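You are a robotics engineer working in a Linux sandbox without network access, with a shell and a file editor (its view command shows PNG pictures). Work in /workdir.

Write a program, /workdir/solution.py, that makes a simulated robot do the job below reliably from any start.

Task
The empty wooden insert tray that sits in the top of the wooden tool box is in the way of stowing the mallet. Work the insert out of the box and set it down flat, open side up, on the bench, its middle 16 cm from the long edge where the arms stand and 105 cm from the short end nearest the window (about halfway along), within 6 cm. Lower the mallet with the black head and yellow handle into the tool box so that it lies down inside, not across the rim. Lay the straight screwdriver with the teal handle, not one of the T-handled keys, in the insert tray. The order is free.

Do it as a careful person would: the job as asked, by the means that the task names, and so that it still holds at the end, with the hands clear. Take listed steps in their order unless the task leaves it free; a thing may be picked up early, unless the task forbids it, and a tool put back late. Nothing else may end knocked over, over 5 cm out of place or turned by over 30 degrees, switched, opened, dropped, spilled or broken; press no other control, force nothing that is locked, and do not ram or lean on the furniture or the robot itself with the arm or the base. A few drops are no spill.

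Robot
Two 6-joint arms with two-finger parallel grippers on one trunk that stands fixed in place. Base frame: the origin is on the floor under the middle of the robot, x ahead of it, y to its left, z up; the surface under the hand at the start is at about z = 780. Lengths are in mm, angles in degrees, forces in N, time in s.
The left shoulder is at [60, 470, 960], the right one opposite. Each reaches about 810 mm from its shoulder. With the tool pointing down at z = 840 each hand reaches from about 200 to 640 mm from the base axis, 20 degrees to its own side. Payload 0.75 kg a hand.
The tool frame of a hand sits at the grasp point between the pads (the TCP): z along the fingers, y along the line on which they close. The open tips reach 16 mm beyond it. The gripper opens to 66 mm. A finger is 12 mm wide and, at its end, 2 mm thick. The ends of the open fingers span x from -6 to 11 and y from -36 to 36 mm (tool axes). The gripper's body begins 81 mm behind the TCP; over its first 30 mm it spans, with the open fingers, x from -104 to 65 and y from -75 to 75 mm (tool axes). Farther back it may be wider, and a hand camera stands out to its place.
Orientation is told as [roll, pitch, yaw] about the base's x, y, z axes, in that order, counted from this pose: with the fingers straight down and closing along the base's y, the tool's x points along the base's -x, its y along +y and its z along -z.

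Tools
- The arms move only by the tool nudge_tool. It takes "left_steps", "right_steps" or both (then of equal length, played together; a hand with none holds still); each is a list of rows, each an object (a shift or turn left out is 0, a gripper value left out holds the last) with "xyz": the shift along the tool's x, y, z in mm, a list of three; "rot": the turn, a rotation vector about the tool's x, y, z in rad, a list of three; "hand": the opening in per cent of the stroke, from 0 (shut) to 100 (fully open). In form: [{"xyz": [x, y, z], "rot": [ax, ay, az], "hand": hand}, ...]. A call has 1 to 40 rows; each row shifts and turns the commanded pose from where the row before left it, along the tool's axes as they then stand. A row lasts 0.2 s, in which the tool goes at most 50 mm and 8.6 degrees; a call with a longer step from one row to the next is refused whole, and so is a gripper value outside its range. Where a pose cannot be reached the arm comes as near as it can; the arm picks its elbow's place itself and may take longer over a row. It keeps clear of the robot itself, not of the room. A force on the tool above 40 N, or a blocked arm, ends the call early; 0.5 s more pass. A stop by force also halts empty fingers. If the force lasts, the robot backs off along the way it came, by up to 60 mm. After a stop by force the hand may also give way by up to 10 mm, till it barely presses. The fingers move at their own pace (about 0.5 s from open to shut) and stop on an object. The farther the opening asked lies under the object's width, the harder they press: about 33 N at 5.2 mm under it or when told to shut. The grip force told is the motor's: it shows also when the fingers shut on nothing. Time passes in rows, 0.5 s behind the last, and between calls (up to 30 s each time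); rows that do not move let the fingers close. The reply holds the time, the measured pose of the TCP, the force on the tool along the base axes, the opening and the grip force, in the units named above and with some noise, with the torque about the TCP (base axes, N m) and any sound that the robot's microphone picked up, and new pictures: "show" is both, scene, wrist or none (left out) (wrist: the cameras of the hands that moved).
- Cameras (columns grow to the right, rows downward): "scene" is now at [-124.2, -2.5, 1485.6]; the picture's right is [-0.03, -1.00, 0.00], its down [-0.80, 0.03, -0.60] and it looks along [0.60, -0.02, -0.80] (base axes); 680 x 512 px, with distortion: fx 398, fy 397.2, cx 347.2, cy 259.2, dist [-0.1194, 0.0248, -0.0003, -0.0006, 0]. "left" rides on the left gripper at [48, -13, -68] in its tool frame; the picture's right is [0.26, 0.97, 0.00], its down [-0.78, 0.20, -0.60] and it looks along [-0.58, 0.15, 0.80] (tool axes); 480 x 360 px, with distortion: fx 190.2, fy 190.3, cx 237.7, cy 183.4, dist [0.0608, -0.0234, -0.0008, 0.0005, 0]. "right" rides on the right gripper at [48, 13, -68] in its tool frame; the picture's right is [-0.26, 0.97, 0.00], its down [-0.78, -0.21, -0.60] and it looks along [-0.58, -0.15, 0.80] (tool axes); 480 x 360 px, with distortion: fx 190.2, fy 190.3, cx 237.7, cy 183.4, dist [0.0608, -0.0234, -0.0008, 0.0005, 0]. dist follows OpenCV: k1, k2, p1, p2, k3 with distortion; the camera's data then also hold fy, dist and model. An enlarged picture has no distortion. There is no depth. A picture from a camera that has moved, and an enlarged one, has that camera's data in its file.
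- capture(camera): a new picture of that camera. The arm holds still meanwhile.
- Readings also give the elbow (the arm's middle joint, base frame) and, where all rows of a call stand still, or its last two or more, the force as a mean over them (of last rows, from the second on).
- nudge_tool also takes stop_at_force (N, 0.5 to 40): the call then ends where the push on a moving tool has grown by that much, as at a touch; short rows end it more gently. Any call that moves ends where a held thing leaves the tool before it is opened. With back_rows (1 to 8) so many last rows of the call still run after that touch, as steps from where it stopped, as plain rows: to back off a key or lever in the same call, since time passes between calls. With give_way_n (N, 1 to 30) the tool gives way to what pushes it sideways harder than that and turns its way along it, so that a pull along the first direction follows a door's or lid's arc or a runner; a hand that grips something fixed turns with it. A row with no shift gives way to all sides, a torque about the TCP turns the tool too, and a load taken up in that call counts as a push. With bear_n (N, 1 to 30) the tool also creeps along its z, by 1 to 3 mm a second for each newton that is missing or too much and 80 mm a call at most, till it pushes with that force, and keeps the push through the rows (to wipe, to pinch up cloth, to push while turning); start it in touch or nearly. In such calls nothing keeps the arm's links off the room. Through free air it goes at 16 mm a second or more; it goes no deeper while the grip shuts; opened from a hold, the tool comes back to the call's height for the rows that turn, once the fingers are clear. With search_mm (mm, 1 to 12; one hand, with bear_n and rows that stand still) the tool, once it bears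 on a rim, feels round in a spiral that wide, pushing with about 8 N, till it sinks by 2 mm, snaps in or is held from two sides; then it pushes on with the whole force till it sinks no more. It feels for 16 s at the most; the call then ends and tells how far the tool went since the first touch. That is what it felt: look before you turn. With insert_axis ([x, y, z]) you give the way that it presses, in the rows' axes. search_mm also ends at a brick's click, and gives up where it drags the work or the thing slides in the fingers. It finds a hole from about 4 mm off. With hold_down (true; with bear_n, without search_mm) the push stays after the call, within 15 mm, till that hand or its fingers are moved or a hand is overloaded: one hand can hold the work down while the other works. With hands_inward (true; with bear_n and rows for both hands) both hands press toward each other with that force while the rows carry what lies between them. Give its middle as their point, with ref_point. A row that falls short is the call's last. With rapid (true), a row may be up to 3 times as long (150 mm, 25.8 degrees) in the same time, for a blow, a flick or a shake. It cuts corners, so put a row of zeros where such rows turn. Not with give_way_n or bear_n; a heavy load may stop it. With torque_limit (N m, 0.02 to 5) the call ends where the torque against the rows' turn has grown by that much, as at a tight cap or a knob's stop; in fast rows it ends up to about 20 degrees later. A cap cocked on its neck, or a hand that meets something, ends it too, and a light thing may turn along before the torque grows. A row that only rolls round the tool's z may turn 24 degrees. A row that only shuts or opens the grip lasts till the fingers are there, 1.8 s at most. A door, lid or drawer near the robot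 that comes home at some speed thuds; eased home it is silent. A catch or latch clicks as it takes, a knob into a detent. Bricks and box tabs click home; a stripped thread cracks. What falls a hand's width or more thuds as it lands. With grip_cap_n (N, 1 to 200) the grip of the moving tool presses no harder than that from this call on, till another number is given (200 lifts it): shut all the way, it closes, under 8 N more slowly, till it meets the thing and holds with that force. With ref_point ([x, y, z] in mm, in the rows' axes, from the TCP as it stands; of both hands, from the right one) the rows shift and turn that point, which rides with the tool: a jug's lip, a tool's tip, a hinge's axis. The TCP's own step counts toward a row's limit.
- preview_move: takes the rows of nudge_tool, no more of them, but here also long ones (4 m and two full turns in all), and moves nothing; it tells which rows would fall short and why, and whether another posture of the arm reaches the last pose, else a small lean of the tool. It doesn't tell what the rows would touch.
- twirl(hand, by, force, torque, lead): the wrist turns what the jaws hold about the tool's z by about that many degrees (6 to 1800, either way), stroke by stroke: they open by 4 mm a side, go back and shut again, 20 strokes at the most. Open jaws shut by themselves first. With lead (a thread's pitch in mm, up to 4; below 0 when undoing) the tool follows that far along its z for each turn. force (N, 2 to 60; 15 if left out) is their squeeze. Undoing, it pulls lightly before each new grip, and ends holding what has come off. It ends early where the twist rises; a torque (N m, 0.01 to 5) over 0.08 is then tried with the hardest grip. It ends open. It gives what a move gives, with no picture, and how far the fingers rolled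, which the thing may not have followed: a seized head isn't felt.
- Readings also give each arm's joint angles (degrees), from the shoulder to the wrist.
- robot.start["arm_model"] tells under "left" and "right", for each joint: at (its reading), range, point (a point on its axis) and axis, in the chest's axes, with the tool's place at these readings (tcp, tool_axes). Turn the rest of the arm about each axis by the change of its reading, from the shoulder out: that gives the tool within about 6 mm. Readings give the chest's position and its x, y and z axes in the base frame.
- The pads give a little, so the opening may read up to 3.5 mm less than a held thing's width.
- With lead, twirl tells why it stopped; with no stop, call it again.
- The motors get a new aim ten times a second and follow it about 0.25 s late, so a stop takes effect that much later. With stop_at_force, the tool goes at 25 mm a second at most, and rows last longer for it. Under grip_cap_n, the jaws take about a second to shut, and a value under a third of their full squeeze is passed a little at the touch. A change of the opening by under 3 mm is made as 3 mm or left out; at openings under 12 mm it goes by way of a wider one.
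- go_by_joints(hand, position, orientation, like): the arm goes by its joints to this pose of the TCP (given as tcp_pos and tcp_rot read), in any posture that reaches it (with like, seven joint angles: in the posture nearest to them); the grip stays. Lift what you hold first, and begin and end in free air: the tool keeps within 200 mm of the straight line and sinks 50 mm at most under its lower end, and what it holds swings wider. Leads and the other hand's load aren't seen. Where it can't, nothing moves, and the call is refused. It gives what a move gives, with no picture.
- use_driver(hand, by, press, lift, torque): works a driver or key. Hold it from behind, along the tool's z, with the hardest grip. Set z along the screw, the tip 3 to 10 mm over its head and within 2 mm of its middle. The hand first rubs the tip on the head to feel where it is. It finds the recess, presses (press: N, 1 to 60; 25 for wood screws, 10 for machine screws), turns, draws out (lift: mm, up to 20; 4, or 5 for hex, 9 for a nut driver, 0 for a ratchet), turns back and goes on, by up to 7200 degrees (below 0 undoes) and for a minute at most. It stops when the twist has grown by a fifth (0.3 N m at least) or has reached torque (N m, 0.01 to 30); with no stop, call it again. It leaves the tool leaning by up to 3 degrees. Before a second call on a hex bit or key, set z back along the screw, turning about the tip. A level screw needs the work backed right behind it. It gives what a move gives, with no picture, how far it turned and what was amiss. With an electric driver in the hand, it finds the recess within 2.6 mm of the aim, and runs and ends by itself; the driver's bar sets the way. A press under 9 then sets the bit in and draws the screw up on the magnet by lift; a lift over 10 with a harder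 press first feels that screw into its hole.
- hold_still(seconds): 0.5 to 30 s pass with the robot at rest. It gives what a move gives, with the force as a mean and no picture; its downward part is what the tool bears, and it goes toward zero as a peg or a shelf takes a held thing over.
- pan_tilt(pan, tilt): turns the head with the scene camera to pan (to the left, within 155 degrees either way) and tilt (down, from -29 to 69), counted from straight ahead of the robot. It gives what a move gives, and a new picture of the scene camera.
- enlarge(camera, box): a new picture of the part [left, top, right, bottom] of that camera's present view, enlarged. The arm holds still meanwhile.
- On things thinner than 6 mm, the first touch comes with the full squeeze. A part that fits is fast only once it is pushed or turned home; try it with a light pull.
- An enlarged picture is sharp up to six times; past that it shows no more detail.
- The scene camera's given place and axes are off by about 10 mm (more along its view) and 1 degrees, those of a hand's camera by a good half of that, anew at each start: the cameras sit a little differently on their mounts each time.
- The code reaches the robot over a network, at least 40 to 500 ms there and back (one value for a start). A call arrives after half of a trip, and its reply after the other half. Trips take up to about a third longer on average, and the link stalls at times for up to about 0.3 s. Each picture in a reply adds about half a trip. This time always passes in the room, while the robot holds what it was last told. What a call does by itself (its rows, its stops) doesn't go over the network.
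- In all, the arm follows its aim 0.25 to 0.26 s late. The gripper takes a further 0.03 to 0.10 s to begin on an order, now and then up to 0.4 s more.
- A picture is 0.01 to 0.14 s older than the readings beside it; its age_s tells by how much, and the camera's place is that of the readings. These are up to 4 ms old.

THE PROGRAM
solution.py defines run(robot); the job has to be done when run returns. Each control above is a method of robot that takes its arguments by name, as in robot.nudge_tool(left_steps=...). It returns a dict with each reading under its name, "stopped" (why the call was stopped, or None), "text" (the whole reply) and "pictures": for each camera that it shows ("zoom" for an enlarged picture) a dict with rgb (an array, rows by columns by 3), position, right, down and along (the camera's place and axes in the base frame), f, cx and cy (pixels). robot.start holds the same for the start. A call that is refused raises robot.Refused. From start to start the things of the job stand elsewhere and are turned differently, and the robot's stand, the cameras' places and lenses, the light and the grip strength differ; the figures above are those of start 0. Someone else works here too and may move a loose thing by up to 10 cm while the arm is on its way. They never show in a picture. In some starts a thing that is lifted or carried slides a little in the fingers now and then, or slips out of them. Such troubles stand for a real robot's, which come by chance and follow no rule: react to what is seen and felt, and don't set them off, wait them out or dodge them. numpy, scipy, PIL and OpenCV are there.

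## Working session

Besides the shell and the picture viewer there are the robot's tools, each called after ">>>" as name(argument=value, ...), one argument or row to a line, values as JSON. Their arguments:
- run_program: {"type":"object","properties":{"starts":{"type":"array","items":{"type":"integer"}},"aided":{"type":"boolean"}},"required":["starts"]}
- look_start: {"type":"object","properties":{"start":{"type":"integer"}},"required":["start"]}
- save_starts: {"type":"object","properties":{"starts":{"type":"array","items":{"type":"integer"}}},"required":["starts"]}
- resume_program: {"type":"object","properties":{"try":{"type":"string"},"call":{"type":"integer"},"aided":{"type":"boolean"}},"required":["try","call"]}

Start 0 reads:
time: 0.0
left_tcp_pos: [264.9, 119.0, 1144.8]
left_tcp_rot: [0.5, 0.2, 0.0]
left_force: [0.5, -1.0, 0.2]
left_torque: [-0.06, -0.02, 0.0]
left_gripper_width: 65.9
left_grasp_force: 0.1
left_joint angles: [59.8, 13.5, 0.0, 55.6, 0.0, 111.5, 59.7]
left_elbow: [125.0, 359.1, 1237.8]
right_tcp_pos: [269.6, -107.1, 1144.9]
right_tcp_rot: [-0.5, 0.3, 0.1]
right_force: [-0.8, -1.0, -0.9]
right_torque: [-0.02, -0.03, -0.03]
right_gripper_width: 65.9
right_grasp_force: 0.0
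right_joint angles: [60.0, 16.9, 0.0, 50.6, 0.0, 113.1, 59.9]
right_elbow: [132.0, -345.1, 1229.9]
chest position: [0.1, -0.1, 959.9]
chest axes: [[1.0, -0.0002, 0.0], [0.0002, 1.0, 0.0], [0.0, 0.0, 1.0]]
head pan, tilt: [-1.8, 53.3]
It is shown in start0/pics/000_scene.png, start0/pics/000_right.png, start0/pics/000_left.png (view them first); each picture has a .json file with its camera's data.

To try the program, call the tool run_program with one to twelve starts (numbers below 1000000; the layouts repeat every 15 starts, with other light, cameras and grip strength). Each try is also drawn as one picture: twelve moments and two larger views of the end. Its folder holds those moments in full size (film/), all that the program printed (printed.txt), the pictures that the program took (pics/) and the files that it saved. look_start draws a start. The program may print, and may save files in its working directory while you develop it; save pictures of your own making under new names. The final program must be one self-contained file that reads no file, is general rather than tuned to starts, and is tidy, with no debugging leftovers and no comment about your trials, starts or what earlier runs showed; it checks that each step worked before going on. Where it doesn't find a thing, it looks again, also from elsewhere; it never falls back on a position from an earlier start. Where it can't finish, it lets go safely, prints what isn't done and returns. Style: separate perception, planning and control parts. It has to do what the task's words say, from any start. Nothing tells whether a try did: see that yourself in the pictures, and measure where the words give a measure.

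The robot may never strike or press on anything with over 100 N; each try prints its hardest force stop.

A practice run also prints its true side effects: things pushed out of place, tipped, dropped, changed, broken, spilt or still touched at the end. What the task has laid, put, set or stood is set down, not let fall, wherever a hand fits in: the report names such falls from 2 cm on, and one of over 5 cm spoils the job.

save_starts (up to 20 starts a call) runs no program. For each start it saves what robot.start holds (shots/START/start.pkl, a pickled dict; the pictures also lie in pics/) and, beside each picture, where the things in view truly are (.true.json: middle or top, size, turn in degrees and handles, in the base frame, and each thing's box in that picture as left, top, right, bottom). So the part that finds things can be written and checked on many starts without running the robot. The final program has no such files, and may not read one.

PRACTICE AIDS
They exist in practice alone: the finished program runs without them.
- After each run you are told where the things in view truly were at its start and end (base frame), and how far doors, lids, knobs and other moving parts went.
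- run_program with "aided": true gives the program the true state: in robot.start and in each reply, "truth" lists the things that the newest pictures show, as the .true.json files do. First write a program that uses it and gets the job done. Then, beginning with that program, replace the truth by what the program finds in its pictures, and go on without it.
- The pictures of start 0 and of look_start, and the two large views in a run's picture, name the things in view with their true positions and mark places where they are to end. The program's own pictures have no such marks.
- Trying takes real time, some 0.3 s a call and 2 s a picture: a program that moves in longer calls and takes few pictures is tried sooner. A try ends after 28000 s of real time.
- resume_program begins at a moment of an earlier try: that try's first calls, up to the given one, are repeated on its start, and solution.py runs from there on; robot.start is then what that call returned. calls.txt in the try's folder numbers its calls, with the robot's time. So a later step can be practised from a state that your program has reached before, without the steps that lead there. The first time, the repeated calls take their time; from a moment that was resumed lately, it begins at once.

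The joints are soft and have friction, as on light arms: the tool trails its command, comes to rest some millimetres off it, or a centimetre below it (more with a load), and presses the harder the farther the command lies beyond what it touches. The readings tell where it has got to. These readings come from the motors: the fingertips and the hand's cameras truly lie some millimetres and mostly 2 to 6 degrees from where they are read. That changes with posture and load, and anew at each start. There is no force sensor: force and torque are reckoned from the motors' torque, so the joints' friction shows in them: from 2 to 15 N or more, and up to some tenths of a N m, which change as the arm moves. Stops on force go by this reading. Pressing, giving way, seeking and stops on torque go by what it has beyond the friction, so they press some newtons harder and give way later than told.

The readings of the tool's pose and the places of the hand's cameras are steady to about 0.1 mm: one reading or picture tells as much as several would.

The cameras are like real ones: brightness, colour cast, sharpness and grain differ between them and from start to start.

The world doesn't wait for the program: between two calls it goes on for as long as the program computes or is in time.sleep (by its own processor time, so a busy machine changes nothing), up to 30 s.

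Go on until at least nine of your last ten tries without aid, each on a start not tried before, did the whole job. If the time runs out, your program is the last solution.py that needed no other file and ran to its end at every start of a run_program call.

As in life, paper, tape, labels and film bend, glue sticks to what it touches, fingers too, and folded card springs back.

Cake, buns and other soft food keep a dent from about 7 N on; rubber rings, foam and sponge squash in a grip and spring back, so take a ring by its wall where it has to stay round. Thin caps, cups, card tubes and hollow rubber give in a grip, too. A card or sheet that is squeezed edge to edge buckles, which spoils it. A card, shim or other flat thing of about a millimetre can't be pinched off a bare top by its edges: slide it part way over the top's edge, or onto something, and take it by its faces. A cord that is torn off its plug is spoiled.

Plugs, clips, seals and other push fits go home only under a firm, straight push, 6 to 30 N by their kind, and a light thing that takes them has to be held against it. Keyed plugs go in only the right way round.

```bash
cd /workdir; ls -laR . | head -50; cat start0/pics/*.json; nproc; free -g; python3 -c "import sys,numpy,scipy,cv2,PIL;print(sys.version,numpy.__version__,scipy.__version__,cv2.__version__,PIL.__version__)"; pip list 2>/dev/null
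```

```text
.:
total 16
drwxr-xr-x  4 agent agent 4096 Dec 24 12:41 .
drwxr-xr-x 22 root  root  4096 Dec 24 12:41 ..
drwxr-xr-x  2 agent agent 4096 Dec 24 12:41 pics
drwxr-xr-x  3 agent agent 4096 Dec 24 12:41 start0

./pics:
total 8
drwxr-xr-x 2 agent agent 4096 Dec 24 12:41 .
drwxr-xr-x 4 agent agent 4096 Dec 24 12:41 ..

./start0:
total 12
drwxr-xr-x 3 agent agent 4096 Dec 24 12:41 .
drwxr-xr-x 4 agent agent 4096 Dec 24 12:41 ..
drwxr-xr-x 2 agent agent 4096 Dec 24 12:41 pics

./start0/pics:
total 1040
drwxr-xr-x 2 agent agent   4096 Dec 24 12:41 .
drwxr-xr-x 3 agent agent   4096 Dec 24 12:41 ..
-rw-r--r-- 1 agent agent    275 Jan  1  1970 000_left.json
-rw-r--r-- 1 agent agent 297829 Jan  1  1970 000_left.png
-rw-r--r-- 1 agent agent    276 Jan  1  1970 000_right.json
-rw-r--r-- 1 agent agent 238356 Jan  1  1970 000_right.png
-rw-r--r-- 1 agent agent    276 Jan  1  1970 000_scene.json
-rw-r--r-- 1 agent agent 501146 Jan  1  1970 000_scene.png
{"position": [216.5, 106.0, 1212.7], "right": [-0.2551, 0.9668, 0.0108], "down": [0.7783, 0.1988, 0.5956], "along": [0.5738, 0.1604, -0.8032], "f": 190.2, "cx": 237.7, "cy": 183.4, "fy": 190.3, "dist": [0.0608, -0.0234, -0.0008, 0.0005, 0], "model": "radial", "age_s": 0.037}{"position": [222.1, -94.2, 1212.4], "right": [0.2555, 0.9668, -0.009], "down": [0.7786, -0.2001, 0.5948], "along": [0.5732, -0.1591, -0.8038], "f": 190.2, "cx": 237.7, "cy": 183.4, "fy": 190.3, "dist": [0.0608, -0.0234, -0.0008, 0.0005, 0], "model": "radial", "age_s": 0.045}{"position": [-124.2, -2.5, 1485.6], "right": [-0.0312, -0.9995, 0.0], "down": [-0.8018, 0.0251, -0.597], "along": [0.5967, -0.0187, -0.8022], "f": 398.0, "cx": 347.2, "cy": 259.2, "fy": 397.2, "dist": [-0.1194, 0.0248, -0.0003, -0.0006, 0], "model": "radial", "age_s": 0.047}2
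               total        used        free      shared  buff/cache   available
Mem:               3           0           3           0           0           3
Swap:              0           0           0
3.13.15 (main, Aug  5 2026, 12:25:43) [GCC 15.3.0] 2.3.5 1.16.1 4.12.0 12.3.0
```

View /workdir/start0/pics/000_scene.png

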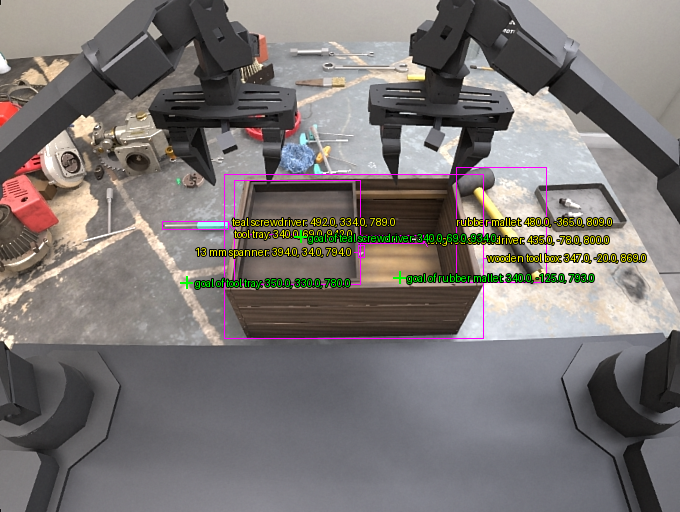

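View /workdir/start0/pics/000_right.png

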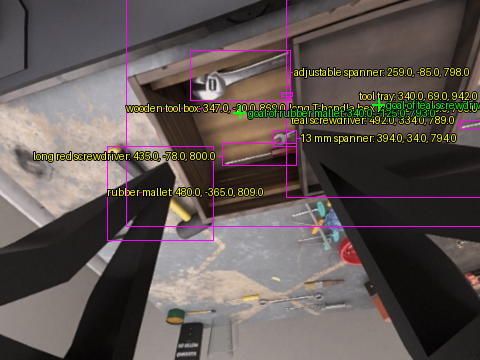

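View /workdir/start0/pics/000_left.png

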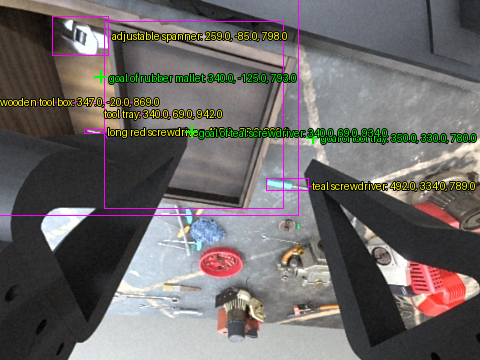

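>>> save_starts(
  starts=[0,1,2,3,4,5,6,7,8,9,10,11,12,13,14,15,16,17,18,19],
)

```text
shots/0: start.pkl, pics/000_scene.true.json, pics/000_right.true.json, pics/000_left.true.json
shots/1: start.pkl, pics/000_scene.true.json, pics/000_right.true.json, pics/000_left.true.json
shots/2: start.pkl, pics/000_scene.true.json, pics/000_right.true.json, pics/000_left.true.json
shots/3: start.pkl, pics/000_scene.true.json, pics/000_right.true.json, pics/000_left.true.json
shots/4: start.pkl, pics/000_scene.true.json, pics/000_right.true.json, pics/000_left.true.json
shots/5: start.pkl, pics/000_scene.true.json, pics/000_right.true.json, pics/000_left.true.json
shots/6: start.pkl, pics/000_scene.true.json, pics/000_right.true.json, pics/000_left.true.json
shots/7: start.pkl, pics/000_scene.true.json, pics/000_right.true.json, pics/000_left.true.json
shots/8: start.pkl, pics/000_scene.true.json, pics/000_right.true.json, pics/000_left.true.json
shots/9: start.pkl, pics/000_scene.true.json, pics/000_right.true.json, pics/000_left.true.json
shots/10: start.pkl, pics/000_scene.true.json, pics/000_right.true.json, pics/000_left.true.json
shots/11: start.pkl, pics/000_scene.true.json, pics/000_right.true.json, pics/000_left.true.json
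shots/12: start.pkl, pics/000_scene.true.json, pics/000_right.true.json, pics/000_left.true.json
shots/13: start.pkl, pics/000_scene.true.json, pics/000_right.true.json, pics/000_left.true.json
shots/14: start.pkl, pics/000_scene.true.json, pics/000_right.true.json, pics/000_left.true.json
shots/15: start.pkl, pics/000_scene.true.json, pics/000_right.true.json, pics/000_left.true.json
shots/16: start.pkl, pics/000_scene.true.json, pics/000_right.true.json, pics/000_left.true.json
shots/17: start.pkl, pics/000_scene.true.json, pics/000_right.true.json, pics/000_left.true.json
shots/18: start.pkl, pics/000_scene.true.json, pics/000_right.true.json, pics/000_left.true.json
shots/19: start.pkl, pics/000_scene.true.json, pics/000_right.true.json, pics/000_left.true.json
```

```bash
cd /workdir; ls shots/0 shots/0/pics; cat shots/0/pics/000_scene.true.json; echo; cat shots/0/pics/000_right.true.json; echo; python3 -c "
import pickle
d=pickle.load(open('shots/0/start.pkl','rb'))
for k,v in d.items():
    if k=='pictures':
        for c,p in v.items(): print(c,{a:(b if a!='rgb' else b.shape) for a,b in p.items()})
    else: print(k,':',v)
"
```

```text
shots/0:
pics
start.pkl

shots/0/pics:
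000_left.json
000_left.png
000_left.true.json
000_right.json
000_right.png
000_right.true.json
000_scene.json
000_scene.png
000_scene.true.json
{"time_s": 0.0, "things": [{"name": "tool tray", "centre": [340.0, 69.0, 942.0], "size": [196.0, 224.0, 28.0], "yaw": -90.0, "tilt": 0, "foot_top_z": [928.0, 956.0], "box": [234, 180, 360, 284]}, {"name": "stone workbench", "top": [800.0, 340.0, 780.0], "size": [2060.0, 1160.0], "yaw": -90.0}, {"name": "rubber mallet", "centre": [480.0, -365.0, 809.0], "size": [319.0, 101.0, 58.0], "yaw": 20.0, "tilt": 0, "foot_top_z": [780.0, 838.0], "handles": [[386.0, -399.0, 795.0]], "box": [456, 167, 546, 282]}, {"name": "wooden tool box", "centre": [347.0, -20.0, 869.0], "size": [400.0, 264.0, 178.0], "yaw": -90.0, "tilt": 0, "foot_top_z": [780.0, 958.0], "box": [224, 174, 483, 338]}, {"name": "teal screwdriver", "centre": [492.0, 334.0, 789.0], "size": [155.0, 18.0, 17.0], "yaw": 89.0, "tilt": 0, "foot_top_z": [780.0, 797.0], "box": [162, 221, 228, 229]}, {"name": "tool tray", "top": [340.0, 69.0, 934.0], "size": [170.0, 200.0], "yaw": -90.0}, {"name": "adjustable spanner", "centre": [259.0, -85.0, 798.0], "size": [208.0, 56.0, 15.0], "yaw": -89.0, "tilt": 0, "foot_top_z": [790.0, 805.0], "handles": [[259.0, -48.0, 795.0]]}, {"name": "long T-handle hex key", "centre": [324.0, 50.0, 795.0], "size": [140.0, 68.0, 14.0], "yaw": -96.0, "tilt": 2, "foot_top_z": [786.0, 804.0]}, {"name": "13 mm spanner", "centre": [394.0, 34.0, 794.0], "size": [166.0, 30.0, 8.0], "yaw": -78.0, "tilt": 0, "foot_top_z": [790.0, 798.0], "box": [358, 245, 364, 257]}, {"name": "long red screwdriver", "centre": [435.0, -78.0, 800.0], "size": [205.0, 20.0, 19.0], "yaw": -91.0, "tilt": 0, "foot_top_z": [790.0, 809.0], "box": [358, 235, 423, 243]}]}
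{"time_s": 0.0, "things": [{"name": "tool tray", "centre": [340.0, 69.0, 942.0], "size": [196.0, 224.0, 28.0], "yaw": -90.0, "tilt": 0, "foot_top_z": [928.0, 956.0], "box": [286, -7, 492, 197]}, {"name": "stone workbench", "top": [800.0, 340.0, 780.0], "size": [2060.0, 1160.0], "yaw": -90.0}, {"name": "rubber mallet", "centre": [480.0, -365.0, 809.0], "size": [319.0, 101.0, 58.0], "yaw": 20.0, "tilt": 0, "foot_top_z": [780.0, 838.0], "handles": [[386.0, -399.0, 795.0]], "box": [107, 146, 213, 240]}, {"name": "wooden tool box", "centre": [347.0, -20.0, 869.0], "size": [400.0, 264.0, 178.0], "yaw": -90.0, "tilt": 0, "foot_top_z": [780.0, 958.0], "box": [126, -7, 492, 226]}, {"name": "teal screwdriver", "centre": [492.0, 334.0, 789.0], "size": [155.0, 18.0, 17.0], "yaw": 89.0, "tilt": 0, "foot_top_z": [780.0, 797.0], "box": [461, 120, 488, 129]}, {"name": "tool tray", "top": [340.0, 69.0, 934.0], "size": [170.0, 200.0], "yaw": -90.0}, {"name": "adjustable spanner", "centre": [259.0, -85.0, 798.0], "size": [208.0, 56.0, 15.0], "yaw": -89.0, "tilt": 0, "foot_top_z": [790.0, 805.0], "handles": [[259.0, -48.0, 795.0]], "box": [190, 50, 290, 100]}, {"name": "long T-handle hex key", "centre": [324.0, 50.0, 795.0], "size": [140.0, 68.0, 14.0], "yaw": -96.0, "tilt": 2, "foot_top_z": [786.0, 804.0], "box": [281, 92, 292, 96]}, {"name": "13 mm spanner", "centre": [394.0, 34.0, 794.0], "size": [166.0, 30.0, 8.0], "yaw": -78.0, "tilt": 0, "foot_top_z": [790.0, 798.0], "box": [273, 130, 296, 146]}, {"name": "long red screwdriver", "centre": [435.0, -78.0, 800.0], "size": [205.0, 20.0, 19.0], "yaw": -91.0, "tilt": 0, "foot_top_z": [790.0, 809.0], "box": [222, 143, 296, 165]}]}
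stopped : None
text : time: 0.0
left_tcp_pos: [264.9, 119.0, 1144.8]
left_tcp_rot: [0.5, 0.2, 0.0]
left_force: [0.5, -1.0, 0.2]
left_torque: [-0.06, -0.02, 0.0]
left_gripper_width: 65.9
left_grasp_force: 0.1
left_joint angles: [59.8, 13.5, 0.0, 55.6, 0.0, 111.5, 59.7]
left_elbow: [125.0, 359.1, 1237.8]
right_tcp_pos: [269.6, -107.1, 1144.9]
right_tcp_rot: [-0.5, 0.3, 0.1]
right_force: [-0.8, -1.0, -0.9]
right_torque: [-0.02, -0.03, -0.03]
right_gripper_width: 65.9
right_grasp_force: 0.0
right_joint angles: [60.0, 16.9, 0.0, 50.6, 0.0, 113.1, 59.9]
right_elbow: [132.0, -345.1, 1229.9]
chest position: [0.1, -0.1, 959.9]
chest axes: [[1.0, -0.0002, 0.0], [0.0002, 1.0, 0.0], [0.0, 0.0, 1.0]]
head pan, tilt: [-1.8, 53.3]
time : 0.0
left_tcp_pos : [264.9, 119.0, 1144.8]
left_tcp_rot : [0.5, 0.2, 0.0]
left_force : [0.5, -1.0, 0.2]
left_torque : [-0.06, -0.02, 0.0]
left_gripper_width : 65.9
left_grasp_force : 0.1
left_joint angles : [59.8, 13.5, 0.0, 55.6, 0.0, 111.5, 59.7]
left_elbow : [125.0, 359.1, 1237.8]
right_tcp_pos : [269.6, -107.1, 1144.9]
right_tcp_rot : [-0.5, 0.3, 0.1]
right_force : [-0.8, -1.0, -0.9]
right_torque : [-0.02, -0.03, -0.03]
right_gripper_width : 65.9
right_grasp_force : 0.0
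right_joint angles : [60.0, 16.9, 0.0, 50.6, 0.0, 113.1, 59.9]
right_elbow : [132.0, -345.1, 1229.9]
chest position : [0.1, -0.1, 959.9]
chest axes : [[1.0, -0.0002, 0.0], [0.0002, 1.0, 0.0], [0.0, 0.0, 1.0]]
head pan, tilt : [-1.8, 53.3]
scene {'position': array([-124.2,   -2.5, 1485.6]), 'right': array([-0.0312, -0.9995,  0.    ]), 'down': array([-0.8018,  0.0251, -0.597 ]), 'along': array([ 0.5967, -0.0187, -0.8022]), 'f': 398.0, 'cx': 347.2, 'cy': 259.2, 'fy': 397.2, 'dist': array([-0.1194,  0.0248, -0.0003, -0.0006,  0.    ]), 'model': 'radial', 'age_s': 0.047, 'rgb': (512, 680, 3)}
right {'position': array([ 222.1,  -94.2, 1212.4]), 'right': array([ 0.2555,  0.9668, -0.009 ]), 'down': array([ 0.7786, -0.2001,  0.5948]), 'along': array([ 0.5732, -0.1591, -0.8038]), 'f': 190.2, 'cx': 237.7, 'cy': 183.4, 'fy': 190.3, 'dist': array([ 0.0608, -0.0234, -0.0008,  0.0005,  0.    ]), 'model': 'radial', 'age_s': 0.045, 'rgb': (360, 480, 3)}
left {'position': array([ 216.5,  106. , 1212.7]), 'right': array([-0.2551,  0.9668,  0.0108]), 'down': array([0.7783, 0.1988, 0.5956]), 'along': array([ 0.5738,  0.1604, -0.8032]), 'f': 190.2, 'cx': 237.7, 'cy': 183.4, 'fy': 190.3, 'dist': array([ 0.0608, -0.0234, -0.0008,  0.0005,  0.    ]), 'model': 'radial', 'age_s': 0.037, 'rgb': (360, 480, 3)}
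arm_model : {'left': {'at': [59.76, 13.55, 0.0, 55.57, -0.02, 111.49, 59.71], 'range': [[-175.0, 175.0], [-104.0, 70.0], [0.0, 0.0], [2.0, 178.0], [-175.0, 175.0], [-105.0, 126.0], [-175.0, 175.0]], 'point': [[60.0, 470.0, -48.0], [60.0, 470.0, 0.0], [60.0, 470.0, 0.0], [124.5, 359.3, 277.7], [218.6, 197.8, 349.0], [265.7, 117.1, 384.6], [265.2, 118.1, 279.9]], 'axis': [[0.0, 0.0, -1.0], [0.864, 0.5036, 0.0], [0.0, 0.0, 0.0], [0.864, 0.5036, 0.0], [-0.4705, 0.8072, -0.3565], [0.8639, 0.5037, 0.0003], [0.005, -0.0093, 0.9999]], 'slides': [False, False, False, False, False, False, False], 'tcp': [264.8, 119.0, 184.9], 'tool_axes': [[-1.0, 0.0001, 0.0042], [0.0001, 1.0, 0.0093], [-0.0042, 0.0093, -0.9999]]}, 'right': {'at': [59.98, 16.87, 0.0, 50.64, 0.01, 113.09, 59.85], 'range': [[-175.0, 175.0], [-104.0, 70.0], [0.0, 0.0], [2.0, 178.0], [-175.0, 175.0], [-105.0, 126.0], [-175.0, 175.0]], 'point': [[60.0, -470.0, -48.1], [60.0, -470.0, 0.0], [60.0, -470.0, 0.0], [132.1, -345.3, 269.8], [224.5, -185.3, 346.3], [270.7, -105.3, 384.6], [270.2, -106.2, 279.8]], 'axis': [[0.0, 0.0, 1.0], [-0.8658, 0.5003, 0.0], [0.0, 0.0, 0.0], [-0.8658, 0.5003, 0.0], [0.4623, 0.8, 0.3825], [-0.8659, 0.5002, 0.0002], [-0.0054, -0.009, -0.9999]], 'slides': [False, False, False, False, False, False, False], 'tcp': [269.7, -107.1, 184.8], 'tool_axes': [[-1.0, -0.0015, 0.0047], [-0.0016, 1.0, -0.0089], [-0.0046, -0.009, -0.9999]]}}
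```

```bash
cd /workdir; mkdir -p dev view; cat > dev/mont.py <<'E'
import sys,cv2,numpy as np
def mont(ims,cols,out,labels=None):
    h=max(i.shape[0] for i in ims);w=max(i.shape[1] for i in ims)
    rows=(len(ims)+cols-1)//cols
    M=np.zeros((rows*h,cols*w,3),np.uint8)
    for k,i in enumerate(ims):
        i=i.copy()
        if i.ndim==2:i=cv2.cvtColor(i,cv2.COLOR_GRAY2BGR)
        if labels: cv2.putText(i,str(labels[k]),(5,18),0,0.55,(0,255,255),2)
        M[k//cols*h:k//cols*h+i.shape[0],k%cols*w:k%cols*w+i.shape[1]]=i
    cv2.imwrite(out,M)
if __name__=='__main__':
    out=sys.argv[1];cols=int(sys.argv[2]);fs=sys.argv[3:]
    mont([cv2.imread(f) for f in fs],cols,out,[f[-24:] for f in fs])
E
python3 - <<'E'
import sys;sys.path.insert(0,'dev')
from mont import *
ims=[cv2.imread(f'shots/{i}/pics/000_scene.png')[:380] for i in range(20)]
mont(ims[:9],3,'view/a.png',range(9));mont(ims[9:18],3,'view/b.png',range(9,18))
E
```

```text
(no output)
```

View /workdir/view/a.png

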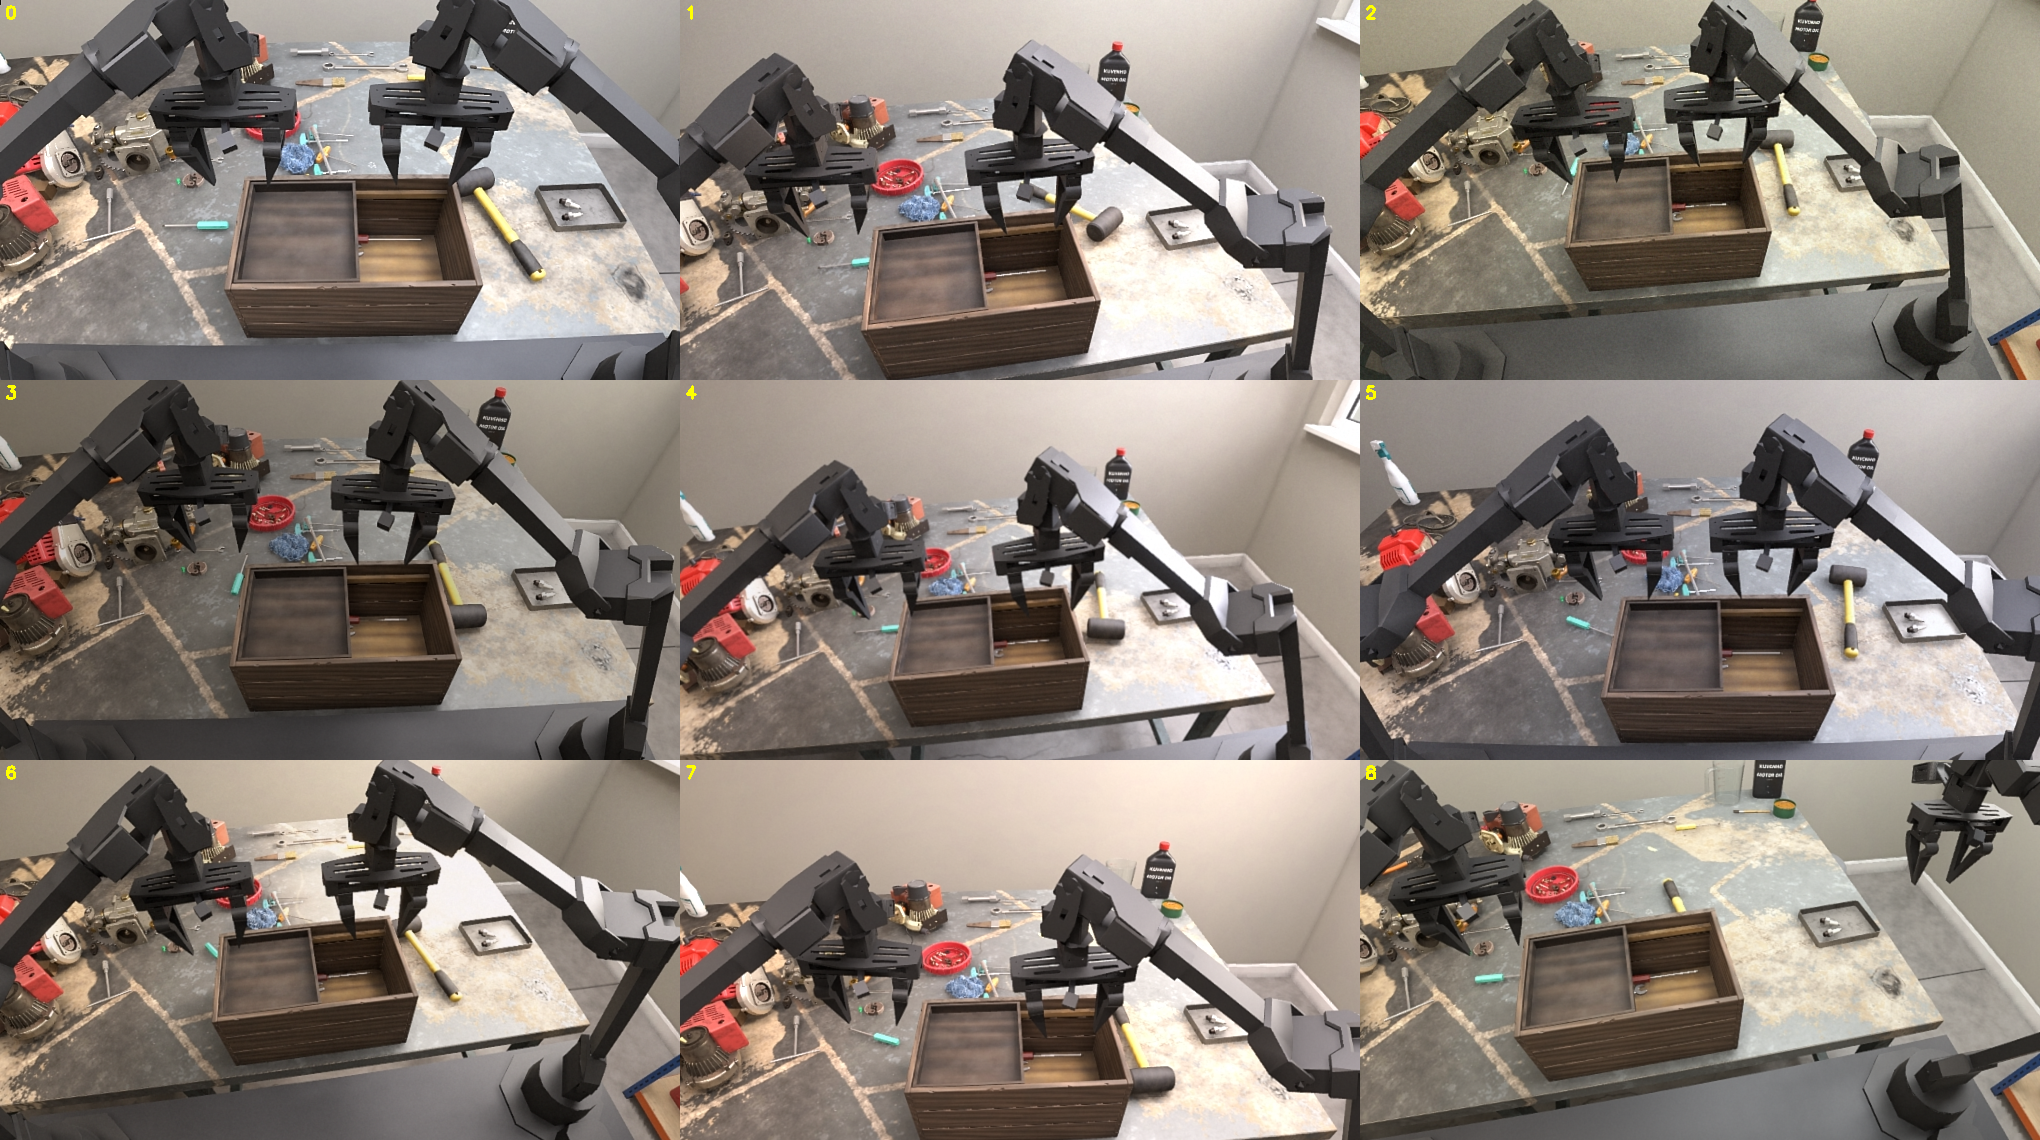

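View /workdir/view/b.png

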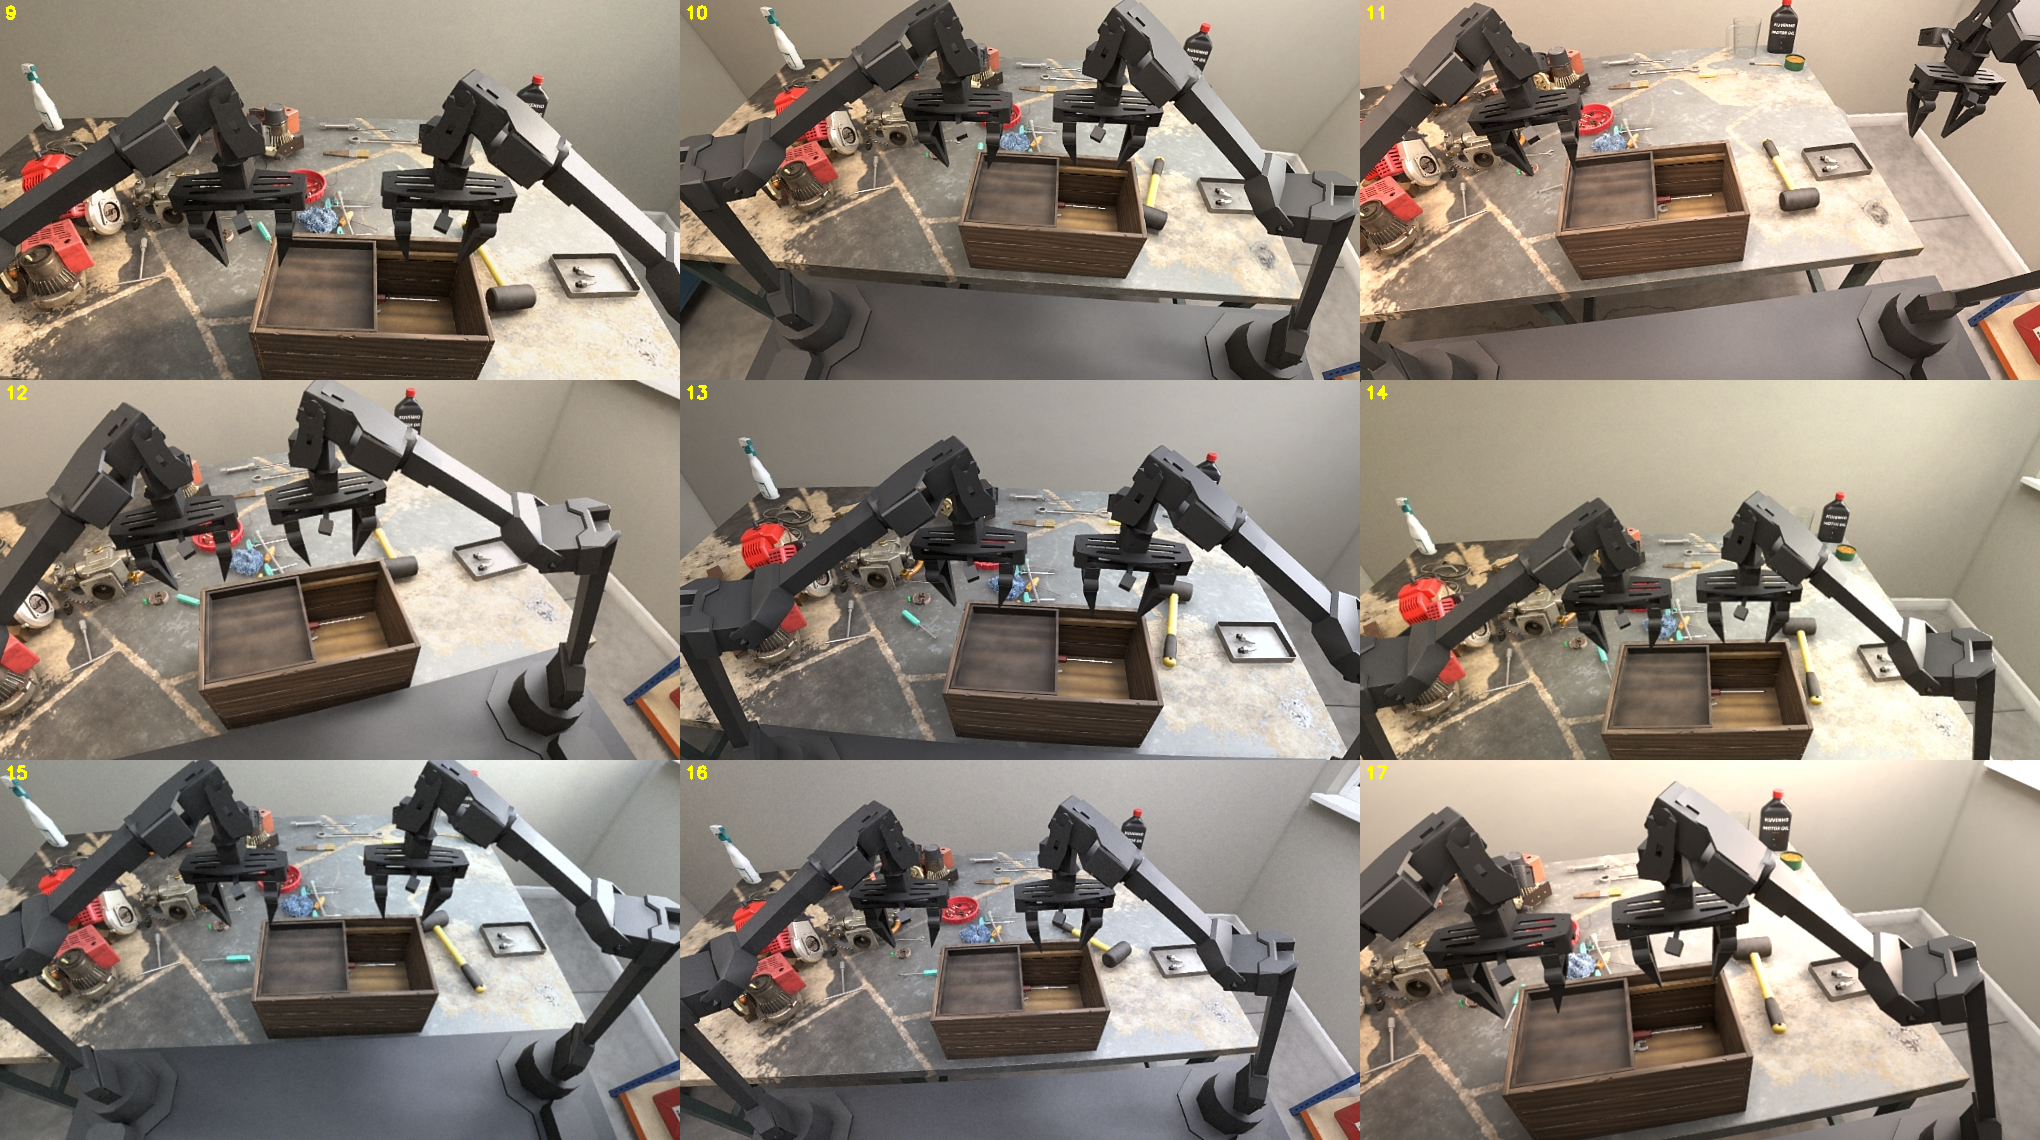

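```bash
cd /workdir; python3 - <<'E'
import json,pickle
for i in range(20):
    T={}
    for c in ['scene','left','right']:
        for t in json.load(open(f'shots/{i}/pics/000_{c}.true.json'))['things']:
            T[(t['name'],'top' in t)]=t
    d=pickle.load(open(f'shots/{i}/start.pkl','rb'))
    print('==',i,d['pictures']['scene']['position'],d['head pan, tilt'],d['left_tcp_pos'],d['right_tcp_pos'])
    for k,t in T.items():
        if i>2 and k[0] not in('tool tray','stone workbench','rubber mallet','wooden tool box','teal screwdriver'): continue
        if i>2 and k==('tool tray',True):continue
        print('  ',k[0],t.get('centre',t.get('top')),t['size'],t['yaw'],t.get('handles',''))
E
```

```text
== 0 [-124.2   -2.5 1485.6] [-1.8, 53.3] [264.9, 119.0, 1144.8] [269.6, -107.1, 1144.9]
   tool tray [340.0, 69.0, 942.0] [196.0, 224.0, 28.0] -90.0 
   stone workbench [800.0, 340.0, 780.0] [2060.0, 1160.0] -90.0 
   rubber mallet [480.0, -365.0, 809.0] [319.0, 101.0, 58.0] 20.0 [[386.0, -399.0, 795.0]]
   wooden tool box [347.0, -20.0, 869.0] [400.0, 264.0, 178.0] -90.0 
   teal screwdriver [492.0, 334.0, 789.0] [155.0, 18.0, 17.0] 89.0 
   tool tray [340.0, 69.0, 934.0] [170.0, 200.0] -90.0 
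   adjustable spanner [259.0, -85.0, 798.0] [208.0, 56.0, 15.0] -89.0 [[259.0, -48.0, 795.0]]
   long T-handle hex key [324.0, 50.0, 795.0] [140.0, 68.0, 14.0] -96.0 
   13 mm spanner [394.0, 34.0, 794.0] [166.0, 30.0, 8.0] -78.0 
   long red screwdriver [435.0, -78.0, 800.0] [205.0, 20.0, 19.0] -91.0 
== 1 [-118.6  -14.  1494.6] [-9.0, 47.4] [311.4, 169.2, 1144.5] [275.9, -89.9, 1144.3]
   tool tray [390.0, 69.0, 942.0] [196.0, 224.0, 28.0] -90.0 
   stone workbench [850.0, 340.0, 780.0] [2060.0, 1160.0] -90.0 
   rubber mallet [711.0, -275.0, 809.0] [319.0, 101.0, 58.0] -140.0 [[788.0, -211.0, 795.0]]
   wooden tool box [397.0, -20.0, 869.0] [400.0, 264.0, 178.0] -90.0 
   teal screwdriver [588.0, 289.0, 789.0] [155.0, 18.0, 17.0] 91.0 
   tool tray [390.0, 69.0, 934.0] [170.0, 200.0] -90.0 
   adjustable spanner [309.0, -85.0, 798.0] [208.0, 56.0, 15.0] -89.0 [[309.0, -48.0, 795.0]]
   long T-handle hex key [374.0, 50.0, 795.0] [140.0, 68.0, 14.0] -96.0 
   13 mm spanner [444.0, 34.0, 794.0] [166.0, 30.0, 8.0] -78.0 
   long red screwdriver [485.0, -78.0, 800.0] [205.0, 20.0, 19.0] -91.0 
== 2 [-128.1  -10.  1481.9] [-7.2, 56.0] [260.7, 126.5, 1144.5] [282.3, -68.0, 1143.3]
   tool tray [390.0, 119.0, 942.0] [196.0, 224.0, 28.0] -90.0 
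   stone workbench [850.0, 390.0, 780.0] [2060.0, 1160.0] -90.0 
   rubber mallet [598.0, -301.0, 809.0] [319.0, 101.0, 58.0] -2.0 [[498.0, -297.0, 795.0]]
   wooden tool box [397.0, 30.0, 869.0] [400.0, 264.0, 178.0] -90.0 
   teal screwdriver [647.0, 315.0, 789.0] [155.0, 18.0, 17.0] 168.0 
   tool tray [390.0, 119.0, 934.0] [170.0, 200.0] -90.0 
   adjustable spanner [309.0, -35.0, 798.0] [208.0, 56.0, 15.0] -89.0 [[309.0, 2.0, 795.0]]
   long T-handle hex key [374.0, 100.0, 795.0] [140.0, 68.0, 14.0] -96.0 
   13 mm spanner [444.0, 84.0, 794.0] [166.0, 30.0, 8.0] -78.0 
   long red screwdriver [485.0, -28.0, 800.0] [205.0, 20.0, 19.0] -91.0 
== 3 [-124.6   -3.9 1485.2] [-2.7, 53.6] [311.3, 170.2, 1144.6] [281.5, -71.6, 1145.6]
   tool tray [340.0, 69.0, 942.0] [196.0, 224.0, 28.0] -90.0 
   stone workbench [800.0, 340.0, 780.0] [2060.0, 1160.0] -90.0 
   rubber mallet [561.0, -301.0, 809.0] [319.0, 101.0, 58.0] -177.0 [[661.0, -296.0, 795.0]]
   wooden tool box [347.0, -20.0, 869.0] [400.0, 264.0, 178.0] -90.0 
   teal screwdriver [621.0, 245.0, 789.0] [155.0, 18.0, 17.0] -6.0 
== 4 [-116.4   -9.9 1497.1] [-6.2, 45.8] [309.1, 173.8, 1144.7] [280.7, -73.7, 1143.5]
   tool tray [440.0, 119.0, 942.0] [196.0, 224.0, 28.0] -90.0 
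   stone workbench [900.0, 390.0, 780.0] [2060.0, 1160.0] -90.0 
   rubber mallet [675.0, -311.0, 809.0] [319.0, 101.0, 58.0] 168.0 [[773.0, -331.0, 795.0]]
   wooden tool box [447.0, 30.0, 869.0] [400.0, 264.0, 178.0] -90.0 
   teal screwdriver [652.0, 361.0, 789.0] [155.0, 18.0, 17.0] 90.0 
== 5 [-1.200e+02 -8.000e-01  1.491e+03] [-0.6, 49.7] [269.2, 109.1, 1144.5] [274.5, -93.0, 1144.1]
   tool tray [333.0, 65.0, 942.0] [196.0, 224.0, 28.0] -90.0 
   stone workbench [800.0, 340.0, 780.0] [2060.0, 1160.0] -90.0 
   rubber mallet [575.0, -387.0, 809.0] [319.0, 101.0, 58.0] -12.0 [[477.0, -366.0, 795.0]]
   wooden tool box [340.0, -24.0, 869.0] [400.0, 264.0, 178.0] -90.0 
   teal screwdriver [529.0, 300.0, 789.0] [155.0, 18.0, 17.0] -115.0 
== 6 [-127.9  -14.2 1482.8] [-10.2, 55.3] [267.8, 112.4, 1144.7] [262.7, -122.7, 1145.0]
   tool tray [390.0, 69.0, 942.0] [196.0, 224.0, 28.0] -90.0 
   stone workbench [850.0, 340.0, 780.0] [2060.0, 1160.0] -90.0 
   rubber mallet [516.0, -342.0, 809.0] [319.0, 101.0, 58.0] 15.0 [[419.0, -368.0, 795.0]]
   wooden tool box [397.0, -20.0, 869.0] [400.0, 264.0, 178.0] -90.0 
   teal screwdriver [618.0, 233.0, 789.0] [155.0, 18.0, 17.0] -147.0 
== 7 [-112.5   -3.8 1502.7] [-2.3, 42.3] [306.3, 179.3, 1144.7] [277.0, -87.0, 1143.5]
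   tool tray [440.0, 69.0, 942.0] [196.0, 224.0, 28.0] -90.0 
   stone workbench [900.0, 340.0, 780.0] [2060.0, 1160.0] -90.0 
   rubber mallet [570.0, -310.0, 809.0] [319.0, 101.0, 58.0] -177.0 [[670.0, -305.0, 795.0]]
   wooden tool box [447.0, -20.0, 869.0] [400.0, 264.0, 178.0] -90.0 
   teal screwdriver [636.0, 349.0, 789.0] [155.0, 18.0, 17.0] 68.0 
== 8 [-127.9  -15.8 1483.1] [-11.3, 55.1] [298.6, 191.0, 1144.9] [300.6, -470.1, 1158.2]
   tool tray [390.0, 119.0, 942.0] [196.0, 224.0, 28.0] -90.0 
   stone workbench [850.0, 390.0, 780.0] [2060.0, 1160.0] -90.0 
   rubber mallet [706.0, -123.0, 809.0] [319.0, 101.0, 58.0] -173.0 [[806.0, -111.0, 795.0]]
   wooden tool box [397.0, 30.0, 869.0] [400.0, 264.0, 178.0] -90.0 
   teal screwdriver [575.0, 345.0, 789.0] [155.0, 18.0, 17.0] -95.0 
== 9 [-113.4    4.4 1501.4] [2.7, 43.1] [255.7, 137.0, 1145.0] [274.9, -93.8, 1143.7]
   tool tray [390.0, 69.0, 942.0] [196.0, 224.0, 28.0] -90.0 
   stone workbench [850.0, 340.0, 780.0] [2060.0, 1160.0] -90.0 
   rubber mallet [618.0, -320.0, 809.0] [319.0, 101.0, 58.0] -170.0 [[717.0, -302.0, 795.0]]
   wooden tool box [397.0, -20.0, 869.0] [400.0, 264.0, 178.0] -90.0 
   teal screwdriver [681.0, 241.0, 789.0] [155.0, 18.0, 17.0] -148.0 
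== 10 [-130.7    6.4 1478.8] [4.7, 58.3] [260.5, 128.5, 1144.7] [278.4, -81.7, 1143.6]
   tool tray [390.0, 69.0, 942.0] [196.0, 224.0, 28.0] -90.0 
   stone workbench [850.0, 340.0, 780.0] [2060.0, 1160.0] -90.0 
   rubber mallet [582.0, -331.0, 809.0] [319.0, 101.0, 58.0] 162.0 [[677.0, -361.0, 795.0]]
   wooden tool box [397.0, -20.0, 869.0] [400.0, 264.0, 178.0] -90.0 
   teal screwdriver [680.0, 226.0, 789.0] [155.0, 18.0, 17.0] -175.0 
== 11 [-127.7   -9.6 1482.2] [-6.9, 55.7] [310.4, 171.1, 1145.2] [300.9, -470.4, 1158.3]
   tool tray [440.0, 119.0, 942.0] [196.0, 224.0, 28.0] -90.0 
   stone workbench [900.0, 390.0, 780.0] [2060.0, 1160.0] -90.0 
   rubber mallet [607.0, -351.0, 809.0] [319.0, 101.0, 58.0] -176.0 [[707.0, -344.0, 795.0]]
   wooden tool box [447.0, 30.0, 869.0] [400.0, 264.0, 178.0] -90.0 
   teal screwdriver [657.0, 307.0, 789.0] [155.0, 18.0, 17.0] 106.0 
== 12 [-127.5  -20.2 1484.8] [-14.2, 53.9] [276.3, 90.6, 1143.5] [271.6, -102.0, 1144.4]
   tool tray [328.0, 42.0, 942.0] [196.0, 224.0, 28.0] -92.0 
   stone workbench [800.0, 290.0, 780.0] [2060.0, 1160.0] -90.0 
   rubber mallet [680.0, -351.0, 809.0] [319.0, 101.0, 58.0] 178.0 [[780.0, -355.0, 795.0]]
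   wooden tool box [332.0, -47.0, 869.0] [400.0, 264.0, 178.0] -92.0 
   teal screwdriver [586.0, 202.0, 789.0] [155.0, 18.0, 17.0] -127.0 
== 13 [-118.     4.8 1493.9] [3.0, 47.8] [270.2, 105.9, 1143.5] [270.3, -105.9, 1144.2]
   tool tray [340.0, 69.0, 942.0] [196.0, 224.0, 28.0] -90.0 
   stone workbench [800.0, 340.0, 780.0] [2060.0, 1160.0] -90.0 
   rubber mallet [594.0, -360.0, 809.0] [319.0, 101.0, 58.0] -14.0 [[497.0, -336.0, 795.0]]
   wooden tool box [347.0, -20.0, 869.0] [400.0, 264.0, 178.0] -90.0 
   teal screwdriver [535.0, 345.0, 789.0] [155.0, 18.0, 17.0] -128.0 
== 14 [-113.2   -2.3 1501.4] [-1.4, 43.1] [269.5, 107.8, 1143.6] [279.2, -79.6, 1143.2]
   tool tray [340.0, 69.0, 942.0] [196.0, 224.0, 28.0] -90.0 
   stone workbench [800.0, 340.0, 780.0] [2060.0, 1160.0] -90.0 
   rubber mallet [552.0, -317.0, 809.0] [319.0, 101.0, 58.0] -3.0 [[452.0, -312.0, 795.0]]
   wooden tool box [347.0, -20.0, 869.0] [400.0, 264.0, 178.0] -90.0 
   teal screwdriver [557.0, 267.0, 789.0] [155.0, 18.0, 17.0] -156.0 
== 15 [-132.5   -2.9 1476.8] [-2.3, 59.8] [255.8, 137.5, 1145.1] [263.4, -122.0, 1145.0]
   tool tray [340.0, 69.0, 942.0] [196.0, 224.0, 28.0] -90.0 
   stone workbench [800.0, 340.0, 780.0] [2060.0, 1160.0] -90.0 
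   rubber mallet [480.0, -365.0, 809.0] [319.0, 101.0, 58.0] 20.0 [[386.0, -399.0, 795.0]]
   wooden tool box [347.0, -20.0, 869.0] [400.0, 264.0, 178.0] -90.0 
   teal screwdriver [492.0, 334.0, 789.0] [155.0, 18.0, 17.0] 89.0 
== 16 [-125.1   -5.8 1484.8] [-4.1, 53.9] [311.4, 169.0, 1144.5] [277.0, -86.9, 1144.5]
   tool tray [390.0, 69.0, 942.0] [196.0, 224.0, 28.0] -90.0 
   stone workbench [850.0, 340.0, 780.0] [2060.0, 1160.0] -90.0 
   rubber mallet [711.0, -275.0, 809.0] [319.0, 101.0, 58.0] -140.0 [[788.0, -211.0, 795.0]]
   wooden tool box [397.0, -20.0, 869.0] [400.0, 264.0, 178.0] -90.0 
   teal screwdriver [588.0, 289.0, 789.0] [155.0, 18.0, 17.0] 91.0 
== 17 [-118.4  -15.8 1495.2] [-10.1, 47.0] [261.9, 125.6, 1144.0] [281.1, -73.0, 1144.0]
   tool tray [390.0, 119.0, 942.0] [196.0, 224.0, 28.0] -90.0 
   stone workbench [850.0, 390.0, 780.0] [2060.0, 1160.0] -90.0 
   rubber mallet [598.0, -301.0, 809.0] [319.0, 101.0, 58.0] -2.0 [[498.0, -297.0, 795.0]]
   wooden tool box [397.0, 30.0, 869.0] [400.0, 264.0, 178.0] -90.0 
   teal screwdriver [646.0, 316.0, 789.0] [155.0, 18.0, 17.0] 168.0 
== 18 [-122.1   15.2 1489.9] [10.2, 50.4] [258.7, 131.8, 1144.6] [263.8, -121.8, 1165.6]
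   tool tray [340.0, 69.0, 942.0] [196.0, 224.0, 28.0] -90.0 
   stone workbench [800.0, 340.0, 780.0] [2060.0, 1160.0] -90.0 
   rubber mallet [561.0, -301.0, 809.0] [319.0, 101.0, 58.0] -177.0 [[661.0, -296.0, 795.0]]
   wooden tool box [347.0, -20.0, 869.0] [400.0, 264.0, 178.0] -90.0 
   teal screwdriver [621.0, 245.0, 789.0] [155.0, 18.0, 17.0] -6.0 
== 19 [-112.5  -13.4 1504.6] [-8.1, 41.2] [291.1, 202.8, 1145.2] [300.5, -470.5, 1157.9]
   tool tray [440.0, 119.0, 942.0] [196.0, 224.0, 28.0] -90.0 
   stone workbench [900.0, 390.0, 780.0] [2060.0, 1160.0] -90.0 
   rubber mallet [675.0, -311.0, 809.0] [319.0, 101.0, 58.0] 168.0 [[773.0, -331.0, 795.0]]
   wooden tool box [447.0, 30.0, 869.0] [400.0, 264.0, 178.0] -90.0 
   teal screwdriver [652.0, 361.0, 789.0] [155.0, 18.0, 17.0] 90.0 
```

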